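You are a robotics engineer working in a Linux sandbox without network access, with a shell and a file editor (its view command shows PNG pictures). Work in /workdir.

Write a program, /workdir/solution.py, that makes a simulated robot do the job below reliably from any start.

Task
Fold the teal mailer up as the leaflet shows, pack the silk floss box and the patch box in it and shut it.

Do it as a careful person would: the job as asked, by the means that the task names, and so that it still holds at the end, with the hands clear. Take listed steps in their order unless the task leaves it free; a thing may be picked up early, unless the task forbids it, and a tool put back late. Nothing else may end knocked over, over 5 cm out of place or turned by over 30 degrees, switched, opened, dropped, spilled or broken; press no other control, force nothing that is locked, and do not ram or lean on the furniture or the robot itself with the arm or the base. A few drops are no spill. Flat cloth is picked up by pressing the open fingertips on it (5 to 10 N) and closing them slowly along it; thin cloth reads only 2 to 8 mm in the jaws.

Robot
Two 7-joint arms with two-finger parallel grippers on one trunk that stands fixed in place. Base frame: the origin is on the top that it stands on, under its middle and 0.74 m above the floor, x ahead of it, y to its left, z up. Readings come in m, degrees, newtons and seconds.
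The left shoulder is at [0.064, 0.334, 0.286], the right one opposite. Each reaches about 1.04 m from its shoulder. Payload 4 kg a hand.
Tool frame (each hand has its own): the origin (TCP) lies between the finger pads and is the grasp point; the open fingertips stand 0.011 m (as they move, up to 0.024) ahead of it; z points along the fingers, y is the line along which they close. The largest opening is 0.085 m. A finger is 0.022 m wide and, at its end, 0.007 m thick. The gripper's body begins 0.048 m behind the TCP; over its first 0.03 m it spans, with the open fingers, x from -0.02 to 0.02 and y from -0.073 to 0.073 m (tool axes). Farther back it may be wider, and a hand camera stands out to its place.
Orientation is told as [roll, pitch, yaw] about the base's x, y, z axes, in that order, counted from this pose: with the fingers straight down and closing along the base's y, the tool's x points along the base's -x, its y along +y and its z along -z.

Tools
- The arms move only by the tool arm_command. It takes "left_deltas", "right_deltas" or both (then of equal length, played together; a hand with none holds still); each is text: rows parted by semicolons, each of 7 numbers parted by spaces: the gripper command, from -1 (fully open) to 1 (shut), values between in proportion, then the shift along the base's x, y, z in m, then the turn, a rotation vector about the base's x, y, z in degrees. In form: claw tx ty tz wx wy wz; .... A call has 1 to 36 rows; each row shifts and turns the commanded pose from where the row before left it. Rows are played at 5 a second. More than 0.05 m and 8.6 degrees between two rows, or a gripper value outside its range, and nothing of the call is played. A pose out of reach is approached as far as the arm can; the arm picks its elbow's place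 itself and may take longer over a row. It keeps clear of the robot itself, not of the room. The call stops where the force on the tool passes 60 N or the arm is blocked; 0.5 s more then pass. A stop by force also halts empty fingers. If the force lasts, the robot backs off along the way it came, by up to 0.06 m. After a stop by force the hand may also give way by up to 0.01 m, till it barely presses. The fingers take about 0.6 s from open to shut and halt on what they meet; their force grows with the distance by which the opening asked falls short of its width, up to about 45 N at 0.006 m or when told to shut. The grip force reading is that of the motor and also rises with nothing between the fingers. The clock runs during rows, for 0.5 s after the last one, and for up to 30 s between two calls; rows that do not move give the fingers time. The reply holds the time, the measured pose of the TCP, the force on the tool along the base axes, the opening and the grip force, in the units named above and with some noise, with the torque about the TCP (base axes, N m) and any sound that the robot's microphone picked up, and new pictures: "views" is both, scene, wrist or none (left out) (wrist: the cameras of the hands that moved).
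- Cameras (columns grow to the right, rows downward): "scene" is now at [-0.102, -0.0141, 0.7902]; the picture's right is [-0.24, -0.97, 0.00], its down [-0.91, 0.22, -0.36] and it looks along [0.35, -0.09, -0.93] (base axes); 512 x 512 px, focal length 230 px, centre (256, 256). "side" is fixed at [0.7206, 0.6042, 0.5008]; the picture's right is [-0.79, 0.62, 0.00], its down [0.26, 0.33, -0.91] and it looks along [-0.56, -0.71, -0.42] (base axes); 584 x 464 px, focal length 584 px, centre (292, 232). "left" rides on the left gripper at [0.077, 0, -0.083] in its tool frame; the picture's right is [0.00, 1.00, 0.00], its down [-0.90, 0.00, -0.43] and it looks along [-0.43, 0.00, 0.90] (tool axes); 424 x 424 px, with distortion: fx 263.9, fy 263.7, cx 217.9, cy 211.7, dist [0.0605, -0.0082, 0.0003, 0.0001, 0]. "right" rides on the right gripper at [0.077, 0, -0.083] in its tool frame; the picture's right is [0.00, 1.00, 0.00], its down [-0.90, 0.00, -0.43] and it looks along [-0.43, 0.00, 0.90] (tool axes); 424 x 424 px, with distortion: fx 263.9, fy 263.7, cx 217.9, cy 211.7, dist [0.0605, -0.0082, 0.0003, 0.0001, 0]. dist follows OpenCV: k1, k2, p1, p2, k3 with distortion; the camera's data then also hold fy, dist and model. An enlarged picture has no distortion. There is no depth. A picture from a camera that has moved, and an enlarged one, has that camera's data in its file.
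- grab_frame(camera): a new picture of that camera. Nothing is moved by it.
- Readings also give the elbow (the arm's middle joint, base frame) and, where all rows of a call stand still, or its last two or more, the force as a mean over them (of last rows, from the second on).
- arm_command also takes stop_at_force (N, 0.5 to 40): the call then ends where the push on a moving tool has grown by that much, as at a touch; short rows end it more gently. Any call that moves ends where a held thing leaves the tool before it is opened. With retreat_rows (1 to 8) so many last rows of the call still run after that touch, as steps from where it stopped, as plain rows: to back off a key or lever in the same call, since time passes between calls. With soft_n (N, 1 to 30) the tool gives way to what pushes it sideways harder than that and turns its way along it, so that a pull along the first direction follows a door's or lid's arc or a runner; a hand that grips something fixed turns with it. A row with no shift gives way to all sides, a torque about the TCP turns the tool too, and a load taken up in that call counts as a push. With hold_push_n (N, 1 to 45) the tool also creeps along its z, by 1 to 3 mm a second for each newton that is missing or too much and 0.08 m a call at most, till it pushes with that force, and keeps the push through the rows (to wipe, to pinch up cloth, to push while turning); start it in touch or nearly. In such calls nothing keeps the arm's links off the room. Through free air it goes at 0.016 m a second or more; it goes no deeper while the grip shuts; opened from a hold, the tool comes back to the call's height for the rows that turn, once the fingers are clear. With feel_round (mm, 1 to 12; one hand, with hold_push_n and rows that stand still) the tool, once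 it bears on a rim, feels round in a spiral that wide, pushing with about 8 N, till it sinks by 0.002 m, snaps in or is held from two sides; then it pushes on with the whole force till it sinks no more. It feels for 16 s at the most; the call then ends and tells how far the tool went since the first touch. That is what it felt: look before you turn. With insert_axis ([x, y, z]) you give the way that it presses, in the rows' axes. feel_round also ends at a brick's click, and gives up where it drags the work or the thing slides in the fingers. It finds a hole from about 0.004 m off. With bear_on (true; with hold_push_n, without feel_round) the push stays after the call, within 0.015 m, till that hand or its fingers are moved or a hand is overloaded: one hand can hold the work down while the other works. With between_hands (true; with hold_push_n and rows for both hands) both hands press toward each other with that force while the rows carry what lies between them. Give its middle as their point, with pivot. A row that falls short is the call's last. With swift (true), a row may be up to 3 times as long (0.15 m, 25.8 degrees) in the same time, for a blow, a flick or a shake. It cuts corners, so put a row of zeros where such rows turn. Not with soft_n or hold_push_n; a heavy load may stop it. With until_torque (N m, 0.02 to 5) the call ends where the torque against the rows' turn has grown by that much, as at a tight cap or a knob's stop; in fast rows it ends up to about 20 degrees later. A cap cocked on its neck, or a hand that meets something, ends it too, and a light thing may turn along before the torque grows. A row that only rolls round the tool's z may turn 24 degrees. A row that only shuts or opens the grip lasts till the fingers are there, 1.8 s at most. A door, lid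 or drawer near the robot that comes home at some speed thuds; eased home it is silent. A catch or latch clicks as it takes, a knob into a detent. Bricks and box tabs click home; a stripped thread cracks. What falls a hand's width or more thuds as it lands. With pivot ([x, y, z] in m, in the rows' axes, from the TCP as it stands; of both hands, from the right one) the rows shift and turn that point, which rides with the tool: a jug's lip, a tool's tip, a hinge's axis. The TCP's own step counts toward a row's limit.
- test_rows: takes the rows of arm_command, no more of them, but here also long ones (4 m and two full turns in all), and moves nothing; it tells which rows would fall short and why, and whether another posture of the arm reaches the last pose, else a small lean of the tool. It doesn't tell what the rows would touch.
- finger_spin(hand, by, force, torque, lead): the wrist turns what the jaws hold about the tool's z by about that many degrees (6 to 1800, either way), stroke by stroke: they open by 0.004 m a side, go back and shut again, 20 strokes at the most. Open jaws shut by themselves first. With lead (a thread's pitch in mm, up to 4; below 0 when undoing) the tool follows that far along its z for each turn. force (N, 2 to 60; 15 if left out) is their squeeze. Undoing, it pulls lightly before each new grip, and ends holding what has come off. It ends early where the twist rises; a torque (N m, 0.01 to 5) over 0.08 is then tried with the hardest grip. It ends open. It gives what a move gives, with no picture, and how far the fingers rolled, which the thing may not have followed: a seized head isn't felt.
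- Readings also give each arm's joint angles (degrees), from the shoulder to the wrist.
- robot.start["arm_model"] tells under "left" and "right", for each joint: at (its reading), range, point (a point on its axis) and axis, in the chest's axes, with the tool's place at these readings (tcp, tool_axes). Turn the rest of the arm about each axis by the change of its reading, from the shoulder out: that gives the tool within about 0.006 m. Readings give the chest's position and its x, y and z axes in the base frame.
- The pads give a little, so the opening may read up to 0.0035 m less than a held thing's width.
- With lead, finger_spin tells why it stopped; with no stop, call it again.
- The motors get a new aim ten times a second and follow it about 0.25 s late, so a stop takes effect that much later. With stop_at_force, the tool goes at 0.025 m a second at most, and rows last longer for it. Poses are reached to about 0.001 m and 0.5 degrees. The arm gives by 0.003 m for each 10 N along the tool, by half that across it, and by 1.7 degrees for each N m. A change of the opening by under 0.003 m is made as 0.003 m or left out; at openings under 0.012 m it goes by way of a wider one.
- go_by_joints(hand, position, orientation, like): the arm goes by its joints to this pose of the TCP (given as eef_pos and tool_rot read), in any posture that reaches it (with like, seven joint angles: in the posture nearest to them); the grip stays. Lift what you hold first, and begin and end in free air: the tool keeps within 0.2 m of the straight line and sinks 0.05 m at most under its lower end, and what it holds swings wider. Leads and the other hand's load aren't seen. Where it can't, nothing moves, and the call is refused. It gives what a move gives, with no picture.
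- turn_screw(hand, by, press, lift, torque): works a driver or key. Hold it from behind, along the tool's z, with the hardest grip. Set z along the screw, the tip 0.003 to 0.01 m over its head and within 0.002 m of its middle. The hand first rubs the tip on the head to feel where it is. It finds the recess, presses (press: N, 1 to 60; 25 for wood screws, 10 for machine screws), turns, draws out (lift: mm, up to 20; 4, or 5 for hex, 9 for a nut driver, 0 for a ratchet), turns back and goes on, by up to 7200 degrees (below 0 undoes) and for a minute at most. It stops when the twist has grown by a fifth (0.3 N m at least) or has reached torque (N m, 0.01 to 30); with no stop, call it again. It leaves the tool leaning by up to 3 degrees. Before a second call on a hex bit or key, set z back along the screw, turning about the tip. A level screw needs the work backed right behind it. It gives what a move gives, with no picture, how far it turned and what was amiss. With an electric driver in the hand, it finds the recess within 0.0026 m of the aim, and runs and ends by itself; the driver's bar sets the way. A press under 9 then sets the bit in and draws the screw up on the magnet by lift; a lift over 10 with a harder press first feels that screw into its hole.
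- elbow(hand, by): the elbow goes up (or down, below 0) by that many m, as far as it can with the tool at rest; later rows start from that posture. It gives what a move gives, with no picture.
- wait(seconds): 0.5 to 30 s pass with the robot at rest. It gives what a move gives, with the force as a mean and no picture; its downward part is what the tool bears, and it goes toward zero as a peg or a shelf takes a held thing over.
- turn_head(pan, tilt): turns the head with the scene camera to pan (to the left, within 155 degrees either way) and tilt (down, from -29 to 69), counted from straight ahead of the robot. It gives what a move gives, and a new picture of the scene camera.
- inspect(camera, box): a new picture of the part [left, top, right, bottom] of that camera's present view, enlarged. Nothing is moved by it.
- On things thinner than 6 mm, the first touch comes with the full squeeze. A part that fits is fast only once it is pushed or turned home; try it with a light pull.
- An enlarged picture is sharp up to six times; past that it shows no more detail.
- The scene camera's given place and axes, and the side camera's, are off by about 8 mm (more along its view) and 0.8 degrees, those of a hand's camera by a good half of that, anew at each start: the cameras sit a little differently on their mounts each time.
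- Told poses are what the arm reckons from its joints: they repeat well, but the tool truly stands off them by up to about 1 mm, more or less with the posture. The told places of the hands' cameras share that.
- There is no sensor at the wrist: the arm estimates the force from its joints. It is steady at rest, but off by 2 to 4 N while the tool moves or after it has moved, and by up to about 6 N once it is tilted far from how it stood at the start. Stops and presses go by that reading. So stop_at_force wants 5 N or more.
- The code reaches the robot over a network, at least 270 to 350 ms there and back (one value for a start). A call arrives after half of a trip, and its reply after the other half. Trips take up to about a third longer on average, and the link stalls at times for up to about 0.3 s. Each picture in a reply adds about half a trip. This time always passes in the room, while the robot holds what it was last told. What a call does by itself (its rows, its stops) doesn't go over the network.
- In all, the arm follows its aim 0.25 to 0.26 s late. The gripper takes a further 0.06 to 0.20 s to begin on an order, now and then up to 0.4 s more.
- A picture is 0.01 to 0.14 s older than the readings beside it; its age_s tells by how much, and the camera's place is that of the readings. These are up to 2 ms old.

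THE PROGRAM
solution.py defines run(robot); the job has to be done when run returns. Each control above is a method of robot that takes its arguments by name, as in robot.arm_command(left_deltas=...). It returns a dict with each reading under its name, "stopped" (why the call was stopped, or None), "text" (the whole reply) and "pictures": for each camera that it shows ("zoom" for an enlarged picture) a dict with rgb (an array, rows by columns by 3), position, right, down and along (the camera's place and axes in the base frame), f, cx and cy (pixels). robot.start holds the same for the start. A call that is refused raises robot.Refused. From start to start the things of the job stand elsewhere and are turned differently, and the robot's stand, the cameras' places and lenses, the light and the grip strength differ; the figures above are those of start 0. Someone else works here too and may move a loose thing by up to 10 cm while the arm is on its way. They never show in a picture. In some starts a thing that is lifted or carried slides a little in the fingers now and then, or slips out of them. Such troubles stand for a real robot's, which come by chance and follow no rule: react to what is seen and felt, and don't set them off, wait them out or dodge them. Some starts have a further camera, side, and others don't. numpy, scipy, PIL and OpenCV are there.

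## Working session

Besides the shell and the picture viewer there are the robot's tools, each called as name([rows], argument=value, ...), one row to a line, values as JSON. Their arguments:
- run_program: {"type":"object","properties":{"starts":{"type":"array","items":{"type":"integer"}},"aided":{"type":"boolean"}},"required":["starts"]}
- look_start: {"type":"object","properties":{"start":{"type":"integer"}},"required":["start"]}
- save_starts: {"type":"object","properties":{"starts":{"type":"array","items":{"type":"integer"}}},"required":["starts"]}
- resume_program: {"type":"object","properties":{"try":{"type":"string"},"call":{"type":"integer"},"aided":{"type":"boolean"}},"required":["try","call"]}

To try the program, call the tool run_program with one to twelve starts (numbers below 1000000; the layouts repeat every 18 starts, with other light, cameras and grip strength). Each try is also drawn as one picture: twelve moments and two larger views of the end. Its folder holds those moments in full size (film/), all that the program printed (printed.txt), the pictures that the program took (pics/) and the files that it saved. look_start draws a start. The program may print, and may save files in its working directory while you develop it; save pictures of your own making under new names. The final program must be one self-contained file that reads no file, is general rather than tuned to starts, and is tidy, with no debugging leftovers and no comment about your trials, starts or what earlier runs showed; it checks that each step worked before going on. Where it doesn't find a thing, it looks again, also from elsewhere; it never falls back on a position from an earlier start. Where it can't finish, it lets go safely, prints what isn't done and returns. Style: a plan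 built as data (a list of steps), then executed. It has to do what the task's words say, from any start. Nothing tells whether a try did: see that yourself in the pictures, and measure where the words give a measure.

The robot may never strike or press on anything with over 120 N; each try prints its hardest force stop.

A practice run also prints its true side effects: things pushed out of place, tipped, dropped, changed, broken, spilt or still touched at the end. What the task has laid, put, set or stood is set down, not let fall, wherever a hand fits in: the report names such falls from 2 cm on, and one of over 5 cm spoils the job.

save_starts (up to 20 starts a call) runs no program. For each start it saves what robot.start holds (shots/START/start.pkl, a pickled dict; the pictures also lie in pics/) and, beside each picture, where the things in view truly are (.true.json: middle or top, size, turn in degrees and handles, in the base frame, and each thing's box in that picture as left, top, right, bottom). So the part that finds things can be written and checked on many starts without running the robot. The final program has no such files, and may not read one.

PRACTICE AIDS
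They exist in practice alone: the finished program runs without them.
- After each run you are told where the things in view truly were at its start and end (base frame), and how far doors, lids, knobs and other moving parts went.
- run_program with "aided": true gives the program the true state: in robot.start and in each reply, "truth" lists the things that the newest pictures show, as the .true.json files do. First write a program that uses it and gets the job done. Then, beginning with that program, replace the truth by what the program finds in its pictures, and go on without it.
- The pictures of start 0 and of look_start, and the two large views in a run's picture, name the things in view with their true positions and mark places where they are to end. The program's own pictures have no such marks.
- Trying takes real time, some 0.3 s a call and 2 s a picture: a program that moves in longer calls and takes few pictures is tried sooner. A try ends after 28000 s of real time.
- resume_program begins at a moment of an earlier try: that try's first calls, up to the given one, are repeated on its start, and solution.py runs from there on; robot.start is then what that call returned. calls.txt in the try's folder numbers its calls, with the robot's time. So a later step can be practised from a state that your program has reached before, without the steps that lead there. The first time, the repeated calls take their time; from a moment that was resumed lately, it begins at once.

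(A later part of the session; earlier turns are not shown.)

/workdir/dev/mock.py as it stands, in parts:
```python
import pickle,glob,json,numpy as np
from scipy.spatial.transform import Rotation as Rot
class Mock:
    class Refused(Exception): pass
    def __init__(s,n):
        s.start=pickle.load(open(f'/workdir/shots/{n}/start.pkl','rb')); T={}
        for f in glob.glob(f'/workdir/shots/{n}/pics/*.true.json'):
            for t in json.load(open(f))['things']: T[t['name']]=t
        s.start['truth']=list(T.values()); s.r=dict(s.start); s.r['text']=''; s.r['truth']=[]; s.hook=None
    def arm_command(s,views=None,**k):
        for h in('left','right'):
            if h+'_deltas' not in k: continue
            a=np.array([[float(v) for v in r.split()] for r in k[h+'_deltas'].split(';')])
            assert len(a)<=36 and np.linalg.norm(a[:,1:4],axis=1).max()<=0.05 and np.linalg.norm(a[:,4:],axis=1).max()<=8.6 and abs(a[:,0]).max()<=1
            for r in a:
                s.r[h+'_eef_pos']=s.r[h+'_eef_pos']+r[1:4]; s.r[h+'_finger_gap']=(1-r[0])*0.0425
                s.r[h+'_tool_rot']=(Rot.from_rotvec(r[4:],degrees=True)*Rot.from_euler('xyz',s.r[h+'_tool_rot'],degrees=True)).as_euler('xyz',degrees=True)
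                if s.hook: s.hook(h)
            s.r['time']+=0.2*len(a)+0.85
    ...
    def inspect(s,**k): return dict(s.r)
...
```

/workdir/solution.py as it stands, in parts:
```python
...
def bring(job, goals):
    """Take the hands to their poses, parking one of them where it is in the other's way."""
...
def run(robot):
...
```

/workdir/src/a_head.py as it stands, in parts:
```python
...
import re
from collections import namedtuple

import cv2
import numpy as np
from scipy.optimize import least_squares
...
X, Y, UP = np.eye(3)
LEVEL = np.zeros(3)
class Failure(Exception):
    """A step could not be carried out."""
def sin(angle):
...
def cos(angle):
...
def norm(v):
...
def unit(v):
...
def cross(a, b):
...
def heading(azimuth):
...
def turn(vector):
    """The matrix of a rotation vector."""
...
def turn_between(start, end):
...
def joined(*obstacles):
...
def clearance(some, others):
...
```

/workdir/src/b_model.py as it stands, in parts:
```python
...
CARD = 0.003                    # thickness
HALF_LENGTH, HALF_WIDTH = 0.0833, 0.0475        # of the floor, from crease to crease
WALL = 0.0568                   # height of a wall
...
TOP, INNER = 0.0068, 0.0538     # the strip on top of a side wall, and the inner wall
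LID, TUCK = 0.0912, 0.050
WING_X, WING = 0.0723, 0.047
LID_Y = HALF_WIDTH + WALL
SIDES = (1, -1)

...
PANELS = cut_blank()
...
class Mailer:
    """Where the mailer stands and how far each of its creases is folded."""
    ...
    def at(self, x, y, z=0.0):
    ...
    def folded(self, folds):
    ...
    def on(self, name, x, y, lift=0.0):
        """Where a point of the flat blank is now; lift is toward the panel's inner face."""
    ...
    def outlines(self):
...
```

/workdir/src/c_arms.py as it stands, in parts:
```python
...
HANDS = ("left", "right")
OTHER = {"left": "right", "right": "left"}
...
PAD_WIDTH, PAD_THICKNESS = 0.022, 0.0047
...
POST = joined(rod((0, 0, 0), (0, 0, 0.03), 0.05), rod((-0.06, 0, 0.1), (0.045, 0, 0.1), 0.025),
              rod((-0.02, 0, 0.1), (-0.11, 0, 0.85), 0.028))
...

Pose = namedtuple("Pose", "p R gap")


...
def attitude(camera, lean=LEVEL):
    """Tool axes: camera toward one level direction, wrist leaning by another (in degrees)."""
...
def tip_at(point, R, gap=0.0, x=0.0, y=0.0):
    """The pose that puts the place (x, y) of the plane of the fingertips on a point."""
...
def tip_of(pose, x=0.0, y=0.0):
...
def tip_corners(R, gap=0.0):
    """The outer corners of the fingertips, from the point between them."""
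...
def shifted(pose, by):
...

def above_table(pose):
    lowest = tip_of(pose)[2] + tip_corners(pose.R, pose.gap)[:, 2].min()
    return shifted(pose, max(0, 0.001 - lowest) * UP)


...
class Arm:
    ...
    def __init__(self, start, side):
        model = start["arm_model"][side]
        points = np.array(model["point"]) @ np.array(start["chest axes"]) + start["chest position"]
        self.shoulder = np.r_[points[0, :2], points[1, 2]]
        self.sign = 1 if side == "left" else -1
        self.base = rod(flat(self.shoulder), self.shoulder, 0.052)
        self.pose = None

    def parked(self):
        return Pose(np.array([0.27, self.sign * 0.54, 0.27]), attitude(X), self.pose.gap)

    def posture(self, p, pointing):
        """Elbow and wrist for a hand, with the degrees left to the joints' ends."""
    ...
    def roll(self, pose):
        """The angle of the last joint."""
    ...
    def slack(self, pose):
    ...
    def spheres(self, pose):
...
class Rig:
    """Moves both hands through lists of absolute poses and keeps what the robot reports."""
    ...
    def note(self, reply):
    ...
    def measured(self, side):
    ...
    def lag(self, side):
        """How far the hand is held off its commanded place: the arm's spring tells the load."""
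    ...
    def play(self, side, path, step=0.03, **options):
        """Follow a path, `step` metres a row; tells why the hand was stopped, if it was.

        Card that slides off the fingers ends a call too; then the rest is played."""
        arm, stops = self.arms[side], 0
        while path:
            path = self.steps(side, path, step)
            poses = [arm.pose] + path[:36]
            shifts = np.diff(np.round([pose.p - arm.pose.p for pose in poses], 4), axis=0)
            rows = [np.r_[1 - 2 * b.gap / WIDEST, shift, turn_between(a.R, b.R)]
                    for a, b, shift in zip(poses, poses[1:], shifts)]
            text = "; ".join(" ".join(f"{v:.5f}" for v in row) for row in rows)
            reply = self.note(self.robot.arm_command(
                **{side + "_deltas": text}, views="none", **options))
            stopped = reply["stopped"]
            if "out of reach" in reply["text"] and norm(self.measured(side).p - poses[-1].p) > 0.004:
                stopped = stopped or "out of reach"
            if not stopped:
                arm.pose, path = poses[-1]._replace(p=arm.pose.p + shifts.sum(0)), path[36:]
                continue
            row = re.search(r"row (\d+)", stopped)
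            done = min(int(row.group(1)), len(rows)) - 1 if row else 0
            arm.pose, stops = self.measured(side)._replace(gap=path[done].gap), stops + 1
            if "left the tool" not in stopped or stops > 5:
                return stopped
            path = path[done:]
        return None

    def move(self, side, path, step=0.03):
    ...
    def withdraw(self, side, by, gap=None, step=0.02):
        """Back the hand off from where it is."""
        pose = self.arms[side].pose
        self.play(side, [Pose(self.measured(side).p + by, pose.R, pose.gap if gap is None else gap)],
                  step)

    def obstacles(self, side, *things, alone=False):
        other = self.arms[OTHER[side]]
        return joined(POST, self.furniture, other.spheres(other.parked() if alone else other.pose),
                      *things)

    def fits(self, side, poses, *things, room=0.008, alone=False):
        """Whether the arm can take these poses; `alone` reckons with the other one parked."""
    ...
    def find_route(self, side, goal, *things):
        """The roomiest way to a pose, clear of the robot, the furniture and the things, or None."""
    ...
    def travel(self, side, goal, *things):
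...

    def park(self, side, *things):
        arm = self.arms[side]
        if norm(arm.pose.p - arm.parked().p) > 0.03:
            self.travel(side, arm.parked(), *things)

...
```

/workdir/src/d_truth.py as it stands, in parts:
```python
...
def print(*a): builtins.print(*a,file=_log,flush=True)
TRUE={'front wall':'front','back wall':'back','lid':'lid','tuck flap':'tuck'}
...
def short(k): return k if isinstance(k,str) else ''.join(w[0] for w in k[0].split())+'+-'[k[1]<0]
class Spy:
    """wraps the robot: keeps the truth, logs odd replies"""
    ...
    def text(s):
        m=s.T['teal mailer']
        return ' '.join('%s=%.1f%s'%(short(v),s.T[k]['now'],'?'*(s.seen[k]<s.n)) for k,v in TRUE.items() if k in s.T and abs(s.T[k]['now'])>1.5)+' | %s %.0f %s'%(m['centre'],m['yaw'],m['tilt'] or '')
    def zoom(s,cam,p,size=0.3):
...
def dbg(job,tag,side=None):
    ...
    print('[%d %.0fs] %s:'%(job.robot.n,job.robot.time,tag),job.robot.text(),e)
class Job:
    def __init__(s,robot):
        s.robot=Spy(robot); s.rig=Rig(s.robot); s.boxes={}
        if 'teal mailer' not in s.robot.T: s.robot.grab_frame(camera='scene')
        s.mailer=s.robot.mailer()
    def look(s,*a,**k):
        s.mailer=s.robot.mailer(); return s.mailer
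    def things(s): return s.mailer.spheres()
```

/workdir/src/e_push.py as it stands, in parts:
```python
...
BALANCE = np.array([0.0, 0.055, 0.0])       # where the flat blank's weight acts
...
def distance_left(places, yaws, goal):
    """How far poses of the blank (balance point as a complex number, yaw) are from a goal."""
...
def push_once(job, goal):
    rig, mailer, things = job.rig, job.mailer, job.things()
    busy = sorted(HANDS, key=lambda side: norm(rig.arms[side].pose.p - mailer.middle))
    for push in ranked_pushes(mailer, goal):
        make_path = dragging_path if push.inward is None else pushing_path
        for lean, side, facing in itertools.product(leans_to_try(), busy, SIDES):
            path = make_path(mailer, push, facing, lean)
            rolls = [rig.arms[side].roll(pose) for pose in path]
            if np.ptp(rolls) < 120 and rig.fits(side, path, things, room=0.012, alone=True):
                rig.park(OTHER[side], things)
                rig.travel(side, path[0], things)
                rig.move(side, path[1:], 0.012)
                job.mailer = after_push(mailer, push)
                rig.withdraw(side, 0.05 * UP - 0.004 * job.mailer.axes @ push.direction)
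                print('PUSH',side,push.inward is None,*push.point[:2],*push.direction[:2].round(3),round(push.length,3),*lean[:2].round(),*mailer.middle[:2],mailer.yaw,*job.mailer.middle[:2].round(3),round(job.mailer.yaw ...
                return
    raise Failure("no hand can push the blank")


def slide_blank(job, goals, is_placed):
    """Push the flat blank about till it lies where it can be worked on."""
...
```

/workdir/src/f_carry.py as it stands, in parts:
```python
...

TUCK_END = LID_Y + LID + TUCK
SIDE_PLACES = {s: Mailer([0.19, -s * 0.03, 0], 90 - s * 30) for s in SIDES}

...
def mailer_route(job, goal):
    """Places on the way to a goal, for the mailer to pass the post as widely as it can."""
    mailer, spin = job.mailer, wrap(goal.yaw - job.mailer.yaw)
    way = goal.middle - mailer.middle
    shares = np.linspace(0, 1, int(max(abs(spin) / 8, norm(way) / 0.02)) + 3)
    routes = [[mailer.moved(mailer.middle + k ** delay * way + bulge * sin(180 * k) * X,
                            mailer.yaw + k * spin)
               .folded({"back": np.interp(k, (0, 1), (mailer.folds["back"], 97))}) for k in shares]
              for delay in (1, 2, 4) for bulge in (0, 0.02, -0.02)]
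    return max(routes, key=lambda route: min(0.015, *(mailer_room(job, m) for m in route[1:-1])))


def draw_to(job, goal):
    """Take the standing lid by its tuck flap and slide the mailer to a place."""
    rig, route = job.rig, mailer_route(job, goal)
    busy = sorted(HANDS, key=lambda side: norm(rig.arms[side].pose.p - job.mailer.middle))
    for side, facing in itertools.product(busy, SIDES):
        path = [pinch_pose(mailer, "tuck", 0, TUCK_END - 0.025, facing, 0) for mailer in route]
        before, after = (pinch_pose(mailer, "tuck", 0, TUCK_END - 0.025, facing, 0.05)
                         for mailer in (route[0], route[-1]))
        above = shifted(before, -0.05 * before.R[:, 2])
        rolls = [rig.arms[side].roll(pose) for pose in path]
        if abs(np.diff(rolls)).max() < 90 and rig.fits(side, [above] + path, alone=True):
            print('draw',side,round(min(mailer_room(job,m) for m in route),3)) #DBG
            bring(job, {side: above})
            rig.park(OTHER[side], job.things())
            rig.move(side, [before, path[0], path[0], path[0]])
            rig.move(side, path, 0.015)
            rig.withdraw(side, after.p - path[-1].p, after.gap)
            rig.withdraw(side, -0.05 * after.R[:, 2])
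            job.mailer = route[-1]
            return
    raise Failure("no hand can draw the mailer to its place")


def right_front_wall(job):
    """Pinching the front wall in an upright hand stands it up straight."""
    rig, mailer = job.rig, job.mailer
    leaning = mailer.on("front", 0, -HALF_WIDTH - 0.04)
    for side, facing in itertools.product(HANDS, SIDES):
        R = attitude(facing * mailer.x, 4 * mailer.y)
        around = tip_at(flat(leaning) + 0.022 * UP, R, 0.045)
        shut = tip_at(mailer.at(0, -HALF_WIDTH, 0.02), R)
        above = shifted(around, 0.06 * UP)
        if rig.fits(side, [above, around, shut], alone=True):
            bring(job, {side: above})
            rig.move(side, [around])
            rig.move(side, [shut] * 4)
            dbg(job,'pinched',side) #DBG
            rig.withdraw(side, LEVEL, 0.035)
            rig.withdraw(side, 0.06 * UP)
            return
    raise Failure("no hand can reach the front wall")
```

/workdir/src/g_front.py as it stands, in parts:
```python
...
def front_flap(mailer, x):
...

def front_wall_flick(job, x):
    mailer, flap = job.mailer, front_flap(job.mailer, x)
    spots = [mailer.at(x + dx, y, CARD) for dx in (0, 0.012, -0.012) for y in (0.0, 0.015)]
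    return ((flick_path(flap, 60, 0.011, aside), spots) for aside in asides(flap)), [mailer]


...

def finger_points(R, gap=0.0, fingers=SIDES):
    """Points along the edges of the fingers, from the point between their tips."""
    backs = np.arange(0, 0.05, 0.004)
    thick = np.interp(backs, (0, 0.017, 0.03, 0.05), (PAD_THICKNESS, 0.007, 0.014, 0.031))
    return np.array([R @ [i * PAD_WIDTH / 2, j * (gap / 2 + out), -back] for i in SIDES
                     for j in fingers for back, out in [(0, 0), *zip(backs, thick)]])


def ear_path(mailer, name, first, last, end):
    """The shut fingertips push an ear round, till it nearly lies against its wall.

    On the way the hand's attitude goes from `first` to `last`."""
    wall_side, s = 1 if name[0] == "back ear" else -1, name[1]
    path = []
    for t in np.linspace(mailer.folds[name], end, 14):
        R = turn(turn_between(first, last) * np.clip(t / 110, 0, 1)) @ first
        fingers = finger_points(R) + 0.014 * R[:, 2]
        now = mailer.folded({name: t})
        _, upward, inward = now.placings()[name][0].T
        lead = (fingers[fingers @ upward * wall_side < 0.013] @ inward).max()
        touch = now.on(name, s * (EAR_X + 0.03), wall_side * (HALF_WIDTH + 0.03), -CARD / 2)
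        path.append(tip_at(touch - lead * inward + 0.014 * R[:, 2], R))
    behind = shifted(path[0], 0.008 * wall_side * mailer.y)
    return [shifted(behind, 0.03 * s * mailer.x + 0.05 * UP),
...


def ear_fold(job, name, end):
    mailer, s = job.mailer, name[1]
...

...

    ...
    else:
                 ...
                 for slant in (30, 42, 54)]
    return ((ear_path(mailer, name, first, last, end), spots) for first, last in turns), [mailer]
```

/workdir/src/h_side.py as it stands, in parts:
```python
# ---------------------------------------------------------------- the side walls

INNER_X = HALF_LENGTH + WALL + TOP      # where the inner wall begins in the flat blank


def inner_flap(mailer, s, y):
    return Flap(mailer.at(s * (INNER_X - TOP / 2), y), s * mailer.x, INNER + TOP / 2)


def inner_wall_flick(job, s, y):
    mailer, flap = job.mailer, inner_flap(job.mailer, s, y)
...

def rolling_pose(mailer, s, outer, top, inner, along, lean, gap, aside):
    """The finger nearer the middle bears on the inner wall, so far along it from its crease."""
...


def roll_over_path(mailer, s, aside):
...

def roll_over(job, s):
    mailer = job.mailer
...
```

```bash
cd /workdir && mkdir -p old && cp -r src old/src1 && python3 - <<'E'
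import re
p='src/a_head.py'; s=open(p).read()
s=s.replace("from collections import namedtuple\n","from collections import namedtuple\nfrom contextlib import contextmanager\nfrom functools import partial\n")
open(p,'w').write(s)
p='src/c_arms.py'; s=open(p).read()
s=s.replace('''Pose = namedtuple("Pose", "p R gap")
''','''CAMERA_IN_TOOL = np.array([0.077, 0, -0.083])

Pose = namedtuple("Pose", "p R gap")
''')
s=s.replace('''def above_table(pose):''','''def backed_off(pose, by):
    return shifted(pose, -by * pose.R[:, 2])


def standing(point, R, gap=0.0):
    """The pose in which the lowest corner of the fingertips is at a point's height."""
    return tip_at(point - tip_corners(R, gap)[:, 2].min() * UP, R, gap)


def looking(eye, target, above=UP):
    """The pose in which the hand camera, at `eye`, sees a target clear of the fingers."""
    sight = unit(target - eye)
    across = unit(cross(sight, above))
    pointing = turn(12 * across) @ sight
    R = np.c_[cross(across, pointing), across, pointing]
    return Pose(eye - R @ CAMERA_IN_TOOL, R, 0.0)


def above_table(pose):''')
s=s.replace('''        self.pose = None

    def parked(self):
        return Pose(np.array([0.27, self.sign * 0.54, 0.27]), attitude(X), self.pose.gap)
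''','''        self.parked = Pose(np.array([0.27, self.sign * 0.54, 0.29]), attitude(X), 0.0)
        self.watching = looking(np.array([0.28, self.sign * 0.26, 0.37]), np.array([0.17, 0, 0.05]))
        self.pose = None
        self.pressing = None
''')
s=s.replace("other.parked() if","other.parked if")
s=s[:s.index("    def park(self, side")]+'''    def go(self, side, goal, *things):
        """Travel to a pose; the other hand is parked first if it is in the way."""
        arm, other = self.arms[side], self.arms[OTHER[side]]
        if norm(arm.pose.p - goal.p) + norm(turn_between(arm.pose.R, goal.R)) / 500 < 0.004:
            return
        route = self.fits(side, [goal], room=0.002) and self.find_route(side, goal, *things)
        if route:
            self.move(side, route, 0.048)
        else:
            self.travel(OTHER[side], other.parked, *things)
            self.travel(side, goal, *things)

    def make_room(self, side, path, *things):
        """Park the other hand if this one would meet it on a path."""
        if not self.fits(side, path, room=0.02):
            self.go(OTHER[side], self.arms[OTHER[side]].parked, *things)

    def press(self, side, pose):
        """Bear down where the fingertips just touch in this pose; the arm is the spring."""
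        self.move(side, [shifted(pose, 0.006 * UP)])
        self.move(side, [shifted(pose, -0.009 * UP)] * 2, 0.005)
        self.arms[side].pressing = self.arms[side].pose

    def keep_pressing(self, side):
        """A stop takes the load off both arms, so a hand that holds the work presses anew."""
        arm = self.arms[side]
        print('   holder',self.reading[side+'_contact_force'],self.lag(side)) #DBG
        arm.pose = self.measured(side)._replace(gap=arm.pose.gap)
        if arm.pressing:
            self.play(side, [arm.pressing], 0.005)
            print('   holder',self.reading[side+'_contact_force'],self.lag(side)) #DBG


'''
s=s.replace('''            if "left the tool" not in stopped or stops > 5:
                return stopped
            path = path[done:]''','''            if "left the tool" not in stopped or stops > 5:
                return stopped
            if not arm.pressing:
                self.keep_pressing(OTHER[side])
            path = path[done:]''')
s=s.replace('''        """Back the hand off from where it is."""
        pose = self.arms[side].pose
''','''        """Back the hand off from where it is."""
        pose, self.arms[side].pressing = self.arms[side].pose, None
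''')
open(p,'w').write(s)
E
cat > src/d_eyes.py <<'E'
# ---------------------------------------------------------------- cameras

View = namedtuple("View", "camera rgb position axes f centre")      # axes: right, down, along


def view_of(camera, picture):
    return View(camera, picture["rgb"], np.array(picture["position"]),
                np.array([picture["right"], picture["down"], picture["along"]]),
                picture["f"], np.array([picture["cx"], picture["cy"]]))


def project(view, points):
    local = (points - view.position) @ view.axes.T
    return view.centre + view.f * local[..., :2] / np.maximum(local[..., 2:], 0.01)


class Eyes:
    """Takes enlarged pictures of parts of the room."""

    def __init__(self, rig):
        self.rig = rig
        self.frames = {side: view_of(side, rig.robot.start["pictures"][side]) for side in HANDS}
        self.held = {side: rig.measured(side) for side in HANDS}
        self.turn_head(0)

    def turn_head(self, pan):
        reply = self.rig.note(self.rig.robot.turn_head(pan=pan, tilt=69))
        self.frames["scene"] = view_of("scene", reply["pictures"]["scene"])

    def frame(self, camera):
        """The camera's whole view, from where it is now."""
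        frame = self.frames[camera]
        if camera in HANDS:
            then, now = self.held[camera], self.rig.measured(camera)
            spin = now.R @ then.R.T
            return frame._replace(position=now.p + spin @ (frame.position - then.p),
                                  axes=frame.axes @ spin.T)
        return frame

    def snapshot(self, camera, points):
        """A picture of the part of the camera's view that holds these points."""
        frame = self.frame(camera)
        size, pixels = len(frame.rgb), project(frame, points)
        low, high = np.clip([pixels.min(0), pixels.max(0)], 0, size)
        span = int(np.clip(max(high - low), size / 5, size))
        corner = np.clip((low + high - span) / 2, 0, size - span).astype(int).tolist()
        reply = self.rig.robot.inspect(camera=camera, box=corner + [v + span for v in corner])
        return view_of(camera, reply["pictures"]["zoom"])


E
cat > src/e_skill.py <<'E'
# ---------------------------------------------------------------- holding and folding flaps

TABLE_DEPTH = 0.275     # the table reaches at least this far ahead
Flap = namedtuple("Flap", "crease outward length")      # crease: a point on it, on the table


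def swept(rig, side, path, count=7):
    """What an arm passes through on a path, as obstacles."""
    picks = np.unique(np.linspace(0, len(path) - 1, count).round().astype(int))
    return joined(*(rig.arms[side].spheres(path[i]) for i in picks))


def can_follow(rig, side, path, *things):
    rolls = [rig.arms[side].roll(pose) for pose in path]
    return abs(np.diff(rolls)).max() < 120 and rig.fits(side, path, *things, room=0.003, alone=True)


def find_hold(job, side, spots, things):
    """A pose in which this hand can press one of the spots down, or None."""
    arm, obstacles = job.rig.arms[side], joined(POST, job.rig.furniture, things)
    best = (-np.inf, None)
    for amount in (0, 10, 18, 26, 35):
        if best[0] > 0.016 - amount * 3e-4:
            break
        azimuths = np.linspace(0, 360, 1 + int(amount * 0.7), endpoint=False)
        for azimuth, spot, camera in itertools.product(azimuths, spots, (90, -90, 0, 180)):
            R = attitude(heading(job.mailer.yaw + camera), amount * heading(azimuth))
            pose = standing(spot, R)
            if spot[0] < TABLE_DEPTH - 0.005 and arm.slack(pose) > 4:
                room = min(arm.room(pose, obstacles), 0.016)
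                if room > 0.002:
                    best = max(best, (room - amount * 3e-4, pose), key=lambda entry: entry[0])
    return best[1]


def pair_up(job, options, states):
    """Of the options (path, spots), the first in which one hand can follow the path while the
    other one holds a spot down: (hand, path, hold), or None."""
    rig = job.rig
    panels = joined(*(state.spheres() for state in states))
    for path, spots in options:
        for side in sorted(HANDS, key=lambda side: -rig.arms[side].sign * (path[0].p - spots[0])[1]):
            if can_follow(rig, side, path):
                hold = find_hold(job, OTHER[side], spots, joined(panels, swept(rig, side, path)))
                if hold:
                    return side, path, hold
    return None


@contextmanager
def holding(job, options, states):
    """One hand holds the mailer down while the other works; gives that hand and its path."""
    rig = job.rig
    found = pair_up(job, options, states)
    if not found:
        raise Failure("the hands cannot both reach the mailer")
    side, path, hold = found
    print('hold',OTHER[side],job.mailer.axes.T@(tip_of(hold)-job.mailer.middle),hold.R[:,2].round(2),hold.R[:,0].round(1),'work',job.mailer.axes.T@(tip_of(path[0])-job.mailer.middle),path[0].R[:,2].round(2)) #DBG
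    rig.go(OTHER[side], shifted(hold, 0.03 * UP), job.things())
    rig.press(OTHER[side], hold)
    rig.travel(side, path[0], job.things())
    yield side, path[1:]
    dbg(job,'worked',side) #DBG
    rig.travel(side, rig.arms[side].watching, job.things())
    rig.withdraw(OTHER[side], 0.04 * UP)


def flap_pose(flap, across, up, lean, aside):
    """The shut hand with the lower edge of its side that faces the crease at (across, up)."""
    R = turn(cross(UP, flap.outward) * lean) @ attitude(flap.outward, aside)
    low = PAD_THICKNESS * sin(norm(aside))
    return tip_at(flap.crease + across * flap.outward + (up + low) * UP, R, x=-PAD_WIDTH / 2)


def asides(flap):
    """Leans along the crease, which may bring a flap within reach."""
    along = cross(UP, flap.outward)
    return [amount * along * (1 if along[0] > 0 else -1) for amount in (0, 12, 24, -12, 34)]


FLICK_PRELOAD = 0.011       # how far the hand is sent into a flap's edge


def flick_path(flap, aside, angle=60):
    """The fingertips bear on the edge of a flat flap and take it up by friction."""
    path = [flap_pose(flap, flap.length + 0.012, up, 0, aside) for up in (0.03, -0.0005)]
    for t in np.linspace(0, angle, int(angle / 5) + 1):
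        path.append(flap_pose(flap, (flap.length - FLICK_PRELOAD) * cos(t),
                              (flap.length - 0.55 * FLICK_PRELOAD) * sin(t) - 0.001 * cos(t),
                              min(t, 15), aside))
    return path + [shifted(path[-1], 0.025 * (cos(angle) * flap.outward + sin(angle) * UP))]


def flick_options(job, flap, spots):
    return ((flick_path(flap, aside), spots) for aside in asides(flap)), [job.mailer]


def flick(job, name, flap, spots):
    """Raise a flat flap so far that it stays off the table when it springs back."""
    rig = job.rig
    with holding(job, *flick_options(job, flap, spots)) as (side, path):
        rig.move(side, path[:1], 0.01)
        rig.move(side, path[1:2] * 2, 0.005)
        error = rig.lag(side) @ flap.outward - 0.9 * FLICK_PRELOAD
        dbg(job,'edge err %.4f'%error,side) #DBG
        rig.move(side, [shifted(pose, error * flap.outward) for pose in path[1:-1]], 0.01)
        rig.withdraw(side, path[-1].p - path[-2].p)
        job.expect({name: 24})


def bearing_pose(flap, edge, angle, depth, lean, aside):
    """The shut hand behind a panel that stands at an angle, its tip so far in from the edge.

    `edge` is (across, up) of that edge on the panel's outer face, from the flap's crease."""
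    slope = max(angle, 90 - lean)
    across, up = (edge - depth * np.array([cos(slope), sin(slope)])
                  + PAD_WIDTH * max(0, -sin(angle + lean)) * np.array([sin(angle), -cos(angle)]))
    return flap_pose(flap, across, max(up, 0.0005 + PAD_WIDTH * sin(lean)), lean, aside)


def from_outside(flap, path):
    return [shifted(path[0], 0.02 * flap.outward + up * UP) for up in (0.04, 0)] + path


def sweep_path(flap, start, aside, lean, end=170):
    """Push a raised flap up and over."""
    return from_outside(flap, [
        bearing_pose(flap, np.array([flap.length * cos(t) + CARD / 2 * sin(t),
                                     flap.length * sin(t) + CARD / 2 * (1 - cos(t))]),
                     t, 0.013, lean, aside)
        for t in np.linspace(start, end, int((end - start) / 8) + 2)])


def crease_wall(job, name, options, states):
    """Bend a wall far over and keep it there till it will stand upright by itself."""
    rig = job.rig
    with holding(job, options, states) as (side, path):
        rig.move(side, path[:-6], 0.015)
        rig.move(side, path[-6:], 0.008)
        dbg(job,'peak',side) #DBG
        rig.note(rig.robot.wait(seconds=20))
        dbg(job,'held',side) #DBG
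        rig.move(side, path[-2:max(1, len(path) - 14):-1], 0.02)
        rig.withdraw(side, path[0].p - path[1].p + 0.05 * UP)
        job.expect({name: 88, **{(name + " ear", s): -22 for s in SIDES}})


E
cat > src/e_wall.py <<'E'
# ---------------------------------------------------------------- the back wall

BLANK_PLACES = {s: Mailer([0.167, -s * 0.138, 0], s * 55 - 90) for s in SIDES}


def tuck_flap(mailer):
    """The flat tuck flap, and the spots at which the lid can be held down beside it."""
    return (Flap(mailer.at(0, LID_Y + LID), mailer.y, TUCK),
            [mailer.at(0, y, CARD) for y in (0.15, 0.12, 0.17)])


def lift_tuck(job):
    flick(job, "tuck", *tuck_flap(job.mailer))


def back_flap(mailer):
    far = np.sign(mailer.x[0])
    return (Flap(mailer.at(0, HALF_WIDTH), mailer.y, WALL),
            [mailer.at(far * x, y, CARD)
             for x, y in ((0.12, -0.03), (0.17, -0.025), (0.13, 0), (0.175, 0))])


def lid_swing_path(mailer, flap, aside):
    """Swing lid and back wall up by the tuck flap; the tip slides outward, or the lid buckles."""
    path = []
    for t in (0, 5, 10, *range(15, 126, 10)):
        give = min(t, 13)
        folds = {"back": mailer.folds["back"] * (1 - t / 125) + t, "lid": mailer.folds["lid"] + give,
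                 "tuck": max(mailer.folds["tuck"], 20) + 0.7 * give}
        edge = mailer.folded(folds).on("tuck", 0, TUCK_END, -CARD / 2) - flap.crease
        path.append(bearing_pose(flap, np.array([edge @ mailer.y, edge[2]]), sum(folds.values()),
                                 np.interp(t, (0, 10, 125), (0.012, 0.028, 0.014)), 25, aside))
    return from_outside(flap, path)


def back_wall_states(mailer):
    return [mailer.folded({"back": angle}) for angle in (20, 90, 105, 120, 135, 150)]


def lid_swing_options(job):
    flap, spots = back_flap(job.mailer)
    return (((lid_swing_path(job.mailer, flap, aside), spots) for aside in asides(flap)),
            back_wall_states(job.mailer))


def swing_lid_up(job):
    with holding(job, *lid_swing_options(job)) as (side, path):
        job.rig.move(side, path, 0.025)
        dbg(job,'peak',side) #DBG
        job.rig.move(side, path[-2:7:-1], 0.04)
        job.rig.withdraw(side, 0.02 * job.mailer.y + 0.04 * UP)
        job.expect({"back": 61})


def back_sweep_options(job, start):
    flap, spots = back_flap(job.mailer)
    return (((sweep_path(flap, start, aside, 35), spots) for aside in asides(flap)),
            back_wall_states(job.mailer))


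def crease_back_wall(job):
    crease_wall(job, "back", *back_sweep_options(job, job.mailer.folds["back"] - 5))


def back_wall_has_room(job):
    rig, mailer = job.rig, job.mailer
    fixed = joined(POST, rig.furniture, *(arm.base for arm in rig.arms.values()))
    swing = joined(*(mailer.folded({"back": angle}).spheres() for angle in range(10, 151, 10)))
    return (clearance(swing, fixed) > 0.004
            and max(outline[:, 0].max() for outline in mailer.outlines().values()) < 0.38
            and pair_up(job, *flick_options(job, *tuck_flap(mailer)))
            and pair_up(job, *lid_swing_options(job)) and pair_up(job, *back_sweep_options(job, 55)))


E
python3 - <<'E'
p='/workdir/src/b_model.py'; s=open(p).read()
s=s.replace("LID_Y = HALF_WIDTH + WALL\n","LID_Y = HALF_WIDTH + WALL       # where the lid begins in the flat blank\nTUCK_END = LID_Y + LID + TUCK\nINNER_X = HALF_LENGTH + WALL + TOP\n")
open(p,'w').write(s)
p='/workdir/src/f_carry.py'; s=open(p).read()
s=s.replace("TUCK_END = LID_Y + LID + TUCK\n","")
s=s.replace('(mailer.folds["back"], 97)','(mailer.folds["back"], 93)')
s=s.replace('''            bring(job, {side: above})
            rig.park(OTHER[side], job.things())
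''','''            rig.make_room(side, path, job.things())
            rig.go(side, above, job.things())
''').replace("            bring(job, {side: above})\n","            rig.go(side, above, job.things())\n")
s=s.replace("above = shifted(before, -0.05 * before.R[:, 2])","above = backed_off(before, 0.05)")
s=s.replace('''        rolls = [rig.arms[side].roll(pose) for pose in path]
        if abs(np.diff(rolls)).max() < 90 and rig.fits(side, [above] + path, alone=True):''','''        if can_follow(rig, side, [above] + path):''')
s=s.replace('''            rig.withdraw(side, 0.06 * UP)
            return''','''            rig.withdraw(side, 0.06 * UP)
            job.expect({"front": 88})
            return''')
open(p,'w').write(s)
p='/workdir/src/g_front.py'; s=open(p).read()
s=s[:s.index("def front_wall_flick")]+'''def lift_front_wall(job, s):
    mailer, x = job.mailer, s * 0.035
    flick(job, "front", front_flap(mailer, x),
          [mailer.at(x + dx, y, CARD) for dx in (0, 0.012, -0.012) for y in (0.0, 0.015)])


def crease_front_wall(job):
    mailer = job.mailer
    crease_wall(job, "front",
                ((sweep_path(flap, mailer.folds["front"], aside, 30),
                  [mailer.at(s * (0.035 + apart), y, CARD) for y in (0.018, 0.026)])
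                 for apart in (0.03, 0.05, 0.07, 0.09) for s in SIDES
                 for flap in [front_flap(mailer, s * 0.035)] for aside in asides(flap)[:3]),
                [mailer.folded({"front": angle}) for angle in (60, 90, 120, 150)])


'''+s[s.index("def finger_points"):]
s=s.replace("def ear_path(mailer, name, first, last, end):","def ear_path(mailer, name, first, last):").replace("np.linspace(mailer.folds[name], end, 14)","np.linspace(mailer.folds[name], 170, 15)")
s=s.replace("def ear_fold(job, name, end):","def fold_ear(job, name):")
s=s[:s.index("    return ((ear_path(")]+'''    options = ((ear_path(mailer, name, first, last), spots) for first, last in turns)
    with holding(job, options, [mailer]) as (side, path):
        job.rig.move(side, path[:10], 0.015)
        job.rig.move(side, path[10:], 0.008)
        dbg(job,'peak',side) #DBG
        job.rig.move(side, path[-2:8:-1], 0.015)
        job.rig.withdraw(side, 0.01 * s * mailer.x + 0.06 * UP)
        wall = PANELS[name].parent
        job.expect({name: 86, wall: min(mailer.folds[wall], 75)})


'''
open(p,'w').write(s)
p='/workdir/src/h_side.py'; s=open(p).read()
s='''# ---------------------------------------------------------------- the side walls

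def lift_inner_wall(job, s):
    mailer, y = job.mailer, -0.022
    flick(job, ("inner", s),
          Flap(mailer.at(s * (INNER_X - TOP / 2), y), s * mailer.x, INNER + TOP / 2),
          [mailer.at(s * x, y, CARD) for x in (0.12, 0.11, 0.10)])


'''+s[s.index("def rolling_pose"):s.index("def roll_over(job")]+'''def roll_side_wall(job, s):
    """Raise a side wall, roll the inner wall over the ears and push its tab into the floor."""
    rig, mailer = job.rig, job.mailer
    spots = [mailer.at(-s * x, y, CARD) for x in (0.055, 0.045) for y in (0, -0.015)]
    options = ((roll_over_path(mailer, s, -aside * mailer.y), spots) for aside in (0, 10, 20))
    with holding(job, options, [mailer]) as (side, path):
        def astride(x, z, gap):
            return standing(mailer.at(s * x, 0, z), path[-1].R, gap)

        rig.move(side, path[:12], 0.012)
        dbg(job,'raised',side) #DBG
        for pose in path[12:]:
            rig.move(side, [pose], 0.008)
            dbg(job,'roll',side) #DBG
        for place in ((0.072, 0.035, 0.03), (0.072, 0.016, 0.03), (0.076, 0.016, 0.022),
                      (0.079, 0.016, 0.016), (0.081, 0.008, 0.0125), (0.086, 0.006, 0.0125)):
            rig.move(side, [astride(*place)] * 2, 0.003)
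            dbg(job,'close %s'%(place,),side) #DBG
        rig.withdraw(side, LEVEL, 0.03)
        rig.withdraw(side, 0.07 * UP)
        dbg(job,'open',side) #DBG
        rig.move(side, [astride(0.079, 0.075, 0)] * 2)
        rig.move(side, [astride(0.079, 0.050, 0)] * 2, 0.004)
        dbg(job,'pressed',side) #DBG
        rig.withdraw(side, 0.04 * UP)
        job.expect({(name, s): 90 for name in ("outer", "top", "inner", "front ear", "back ear")})


'''
open(p,'w').write(s)
p='/workdir/src/e_push.py'; s=open(p).read()
s=s.replace('''                rig.park(OTHER[side], things)
                rig.travel(side, path[0], things)
''','''                rig.make_room(side, path, things)
                rig.go(side, path[0], things)
''')
open(p,'w').write(s)
p='/workdir/src/d_truth.py'; s=open(p).read()
s=s[:s.index("class Job:")]+'''import pickle
class Job:
    def __init__(s,robot):
        s.robot=Spy(robot); s.rig=Rig(s.robot); s.boxes={}; s.eyes=Eyes(s.rig); s.k=0
        s.mailer=s.robot.mailer()
    def expect(s,folds): s.mailer=s.mailer.folded(folds)
    def look(s):
        rig=s.rig
        for side in sorted(HANDS,key=lambda side:-rig.arms[side].pose.p[2]): rig.go(side,rig.arms[side].watching,s.things())
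        pts=np.vstack(list(s.mailer.outlines().values())); pts=np.vstack([pts+0.03*v for v in (X,-X,Y,-Y,UP)])
        n0=s.robot.n
        views=[s.eyes.snapshot(c,pts) for c in ('scene',*HANDS)]
        guess=s.mailer; m=s.robot.mailer()
        s.mailer=Mailer(m.middle,m.yaw,{**guess.folds,**{v:s.robot.T[k]['now'] for k,v in TRUE.items() if k in s.robot.T and s.robot.seen[k]>n0}})
        pickle.dump(dict(views=[tuple(v._replace(rgb=cv2.imencode('.png',v.rgb)[1])) for v in views],guess=(guess.middle,guess.yaw,guess.folds),true=(s.mailer.middle,s.mailer.yaw,s.mailer.folds),poses={h:tuple(rig.measured(h)) for h in HANDS},T=dict(s.robot.T)),open('look%03d.pkl'%s.k,'wb')); s.k+=1
        return s.mailer
    def things(s): return s.mailer.spheres()
'''
s=s.replace("'%s=%.1f%s'%(short(v)","'%s=%.0f%s'%(short(v)")
open(p,'w').write(s)
E
cat > dev/steps.py <<'E'
def all_steps(s):
    P=partial
    return [('slide',lambda job: slide_blank(job,[BLANK_PLACES[s]],back_wall_has_room)),('tuck',lift_tuck),('swing',swing_lid_up),('back',crease_back_wall),
     ('draw1',P(draw_to,goal=SIDE_PLACES[s])),('flick front',P(lift_front_wall,s=s)),('front',crease_front_wall),
     ('be1',P(fold_ear,name=('back ear',s))),('fe1',P(fold_ear,name=('front ear',s))),('draw2',P(draw_to,goal=SIDE_PLACES[-s])),
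     ('be2',P(fold_ear,name=('back ear',-s))),('fe2',P(fold_ear,name=('front ear',-s))),('right front',right_front_wall),('right back',P(draw_to,goal=SIDE_PLACES[-s])),
     ('inner2',P(lift_inner_wall,s=-s)),('roll2',P(roll_side_wall,s=-s)),('draw3',P(draw_to,goal=SIDE_PLACES[s])),
     ('inner1',P(lift_inner_wall,s=s)),('roll1',P(roll_side_wall,s=s))]+more_steps(s)
def more_steps(s): return []
def go(robot,first,last=None,s=None,folds=None):
    job=Job(robot)
    if folds: job.expect(folds)
    m=job.look()
    if s is None: s=min(SIDES,key=lambda s:distance_left(complex(*m.at(*BALANCE)[:2]),m.yaw,BLANK_PLACES[s]))
    steps=all_steps(s); names=[n for n,_ in steps]
    for name,f in steps[names.index(first):names.index(last)+1 if last else None]:
        print('==',name,job.robot.n); f(job); job.look(); dbg(job,'done')
E
cat > mk.sh <<'E'
(cat src/*.py dev/steps.py; echo "def run(robot):"; echo "    $1") > solution.py
E
sh mk.sh "go(robot,'slide')"; python3 - <<'E'
import sys; sys.path.insert(0,'/workdir/dev')
exec(open('/workdir/solution.py').read())
from mock import *
import builtins
r=Mock(9); rig=Rig(r)
for h in HANDS:
    a=rig.arms[h]; builtins.print(a.watching.p,a.slack(a.watching),a.roll(a.watching),a.posture(a.watching.p,a.watching.R[:,2])[:2])
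E
```

```text
[0.2719 0.2409 0.2587] 7.972711189155191 154.05457762168962 (array([0.1846, 0.3865, 0.6839]), array([0.3687, 0.4698, 0.4432]))
[ 0.2719 -0.2409  0.2587] 7.9715283556572984 -154.0569432886854 (array([ 0.1846, -0.3864,  0.6838]), array([ 0.3687, -0.4698,  0.4432]))
```

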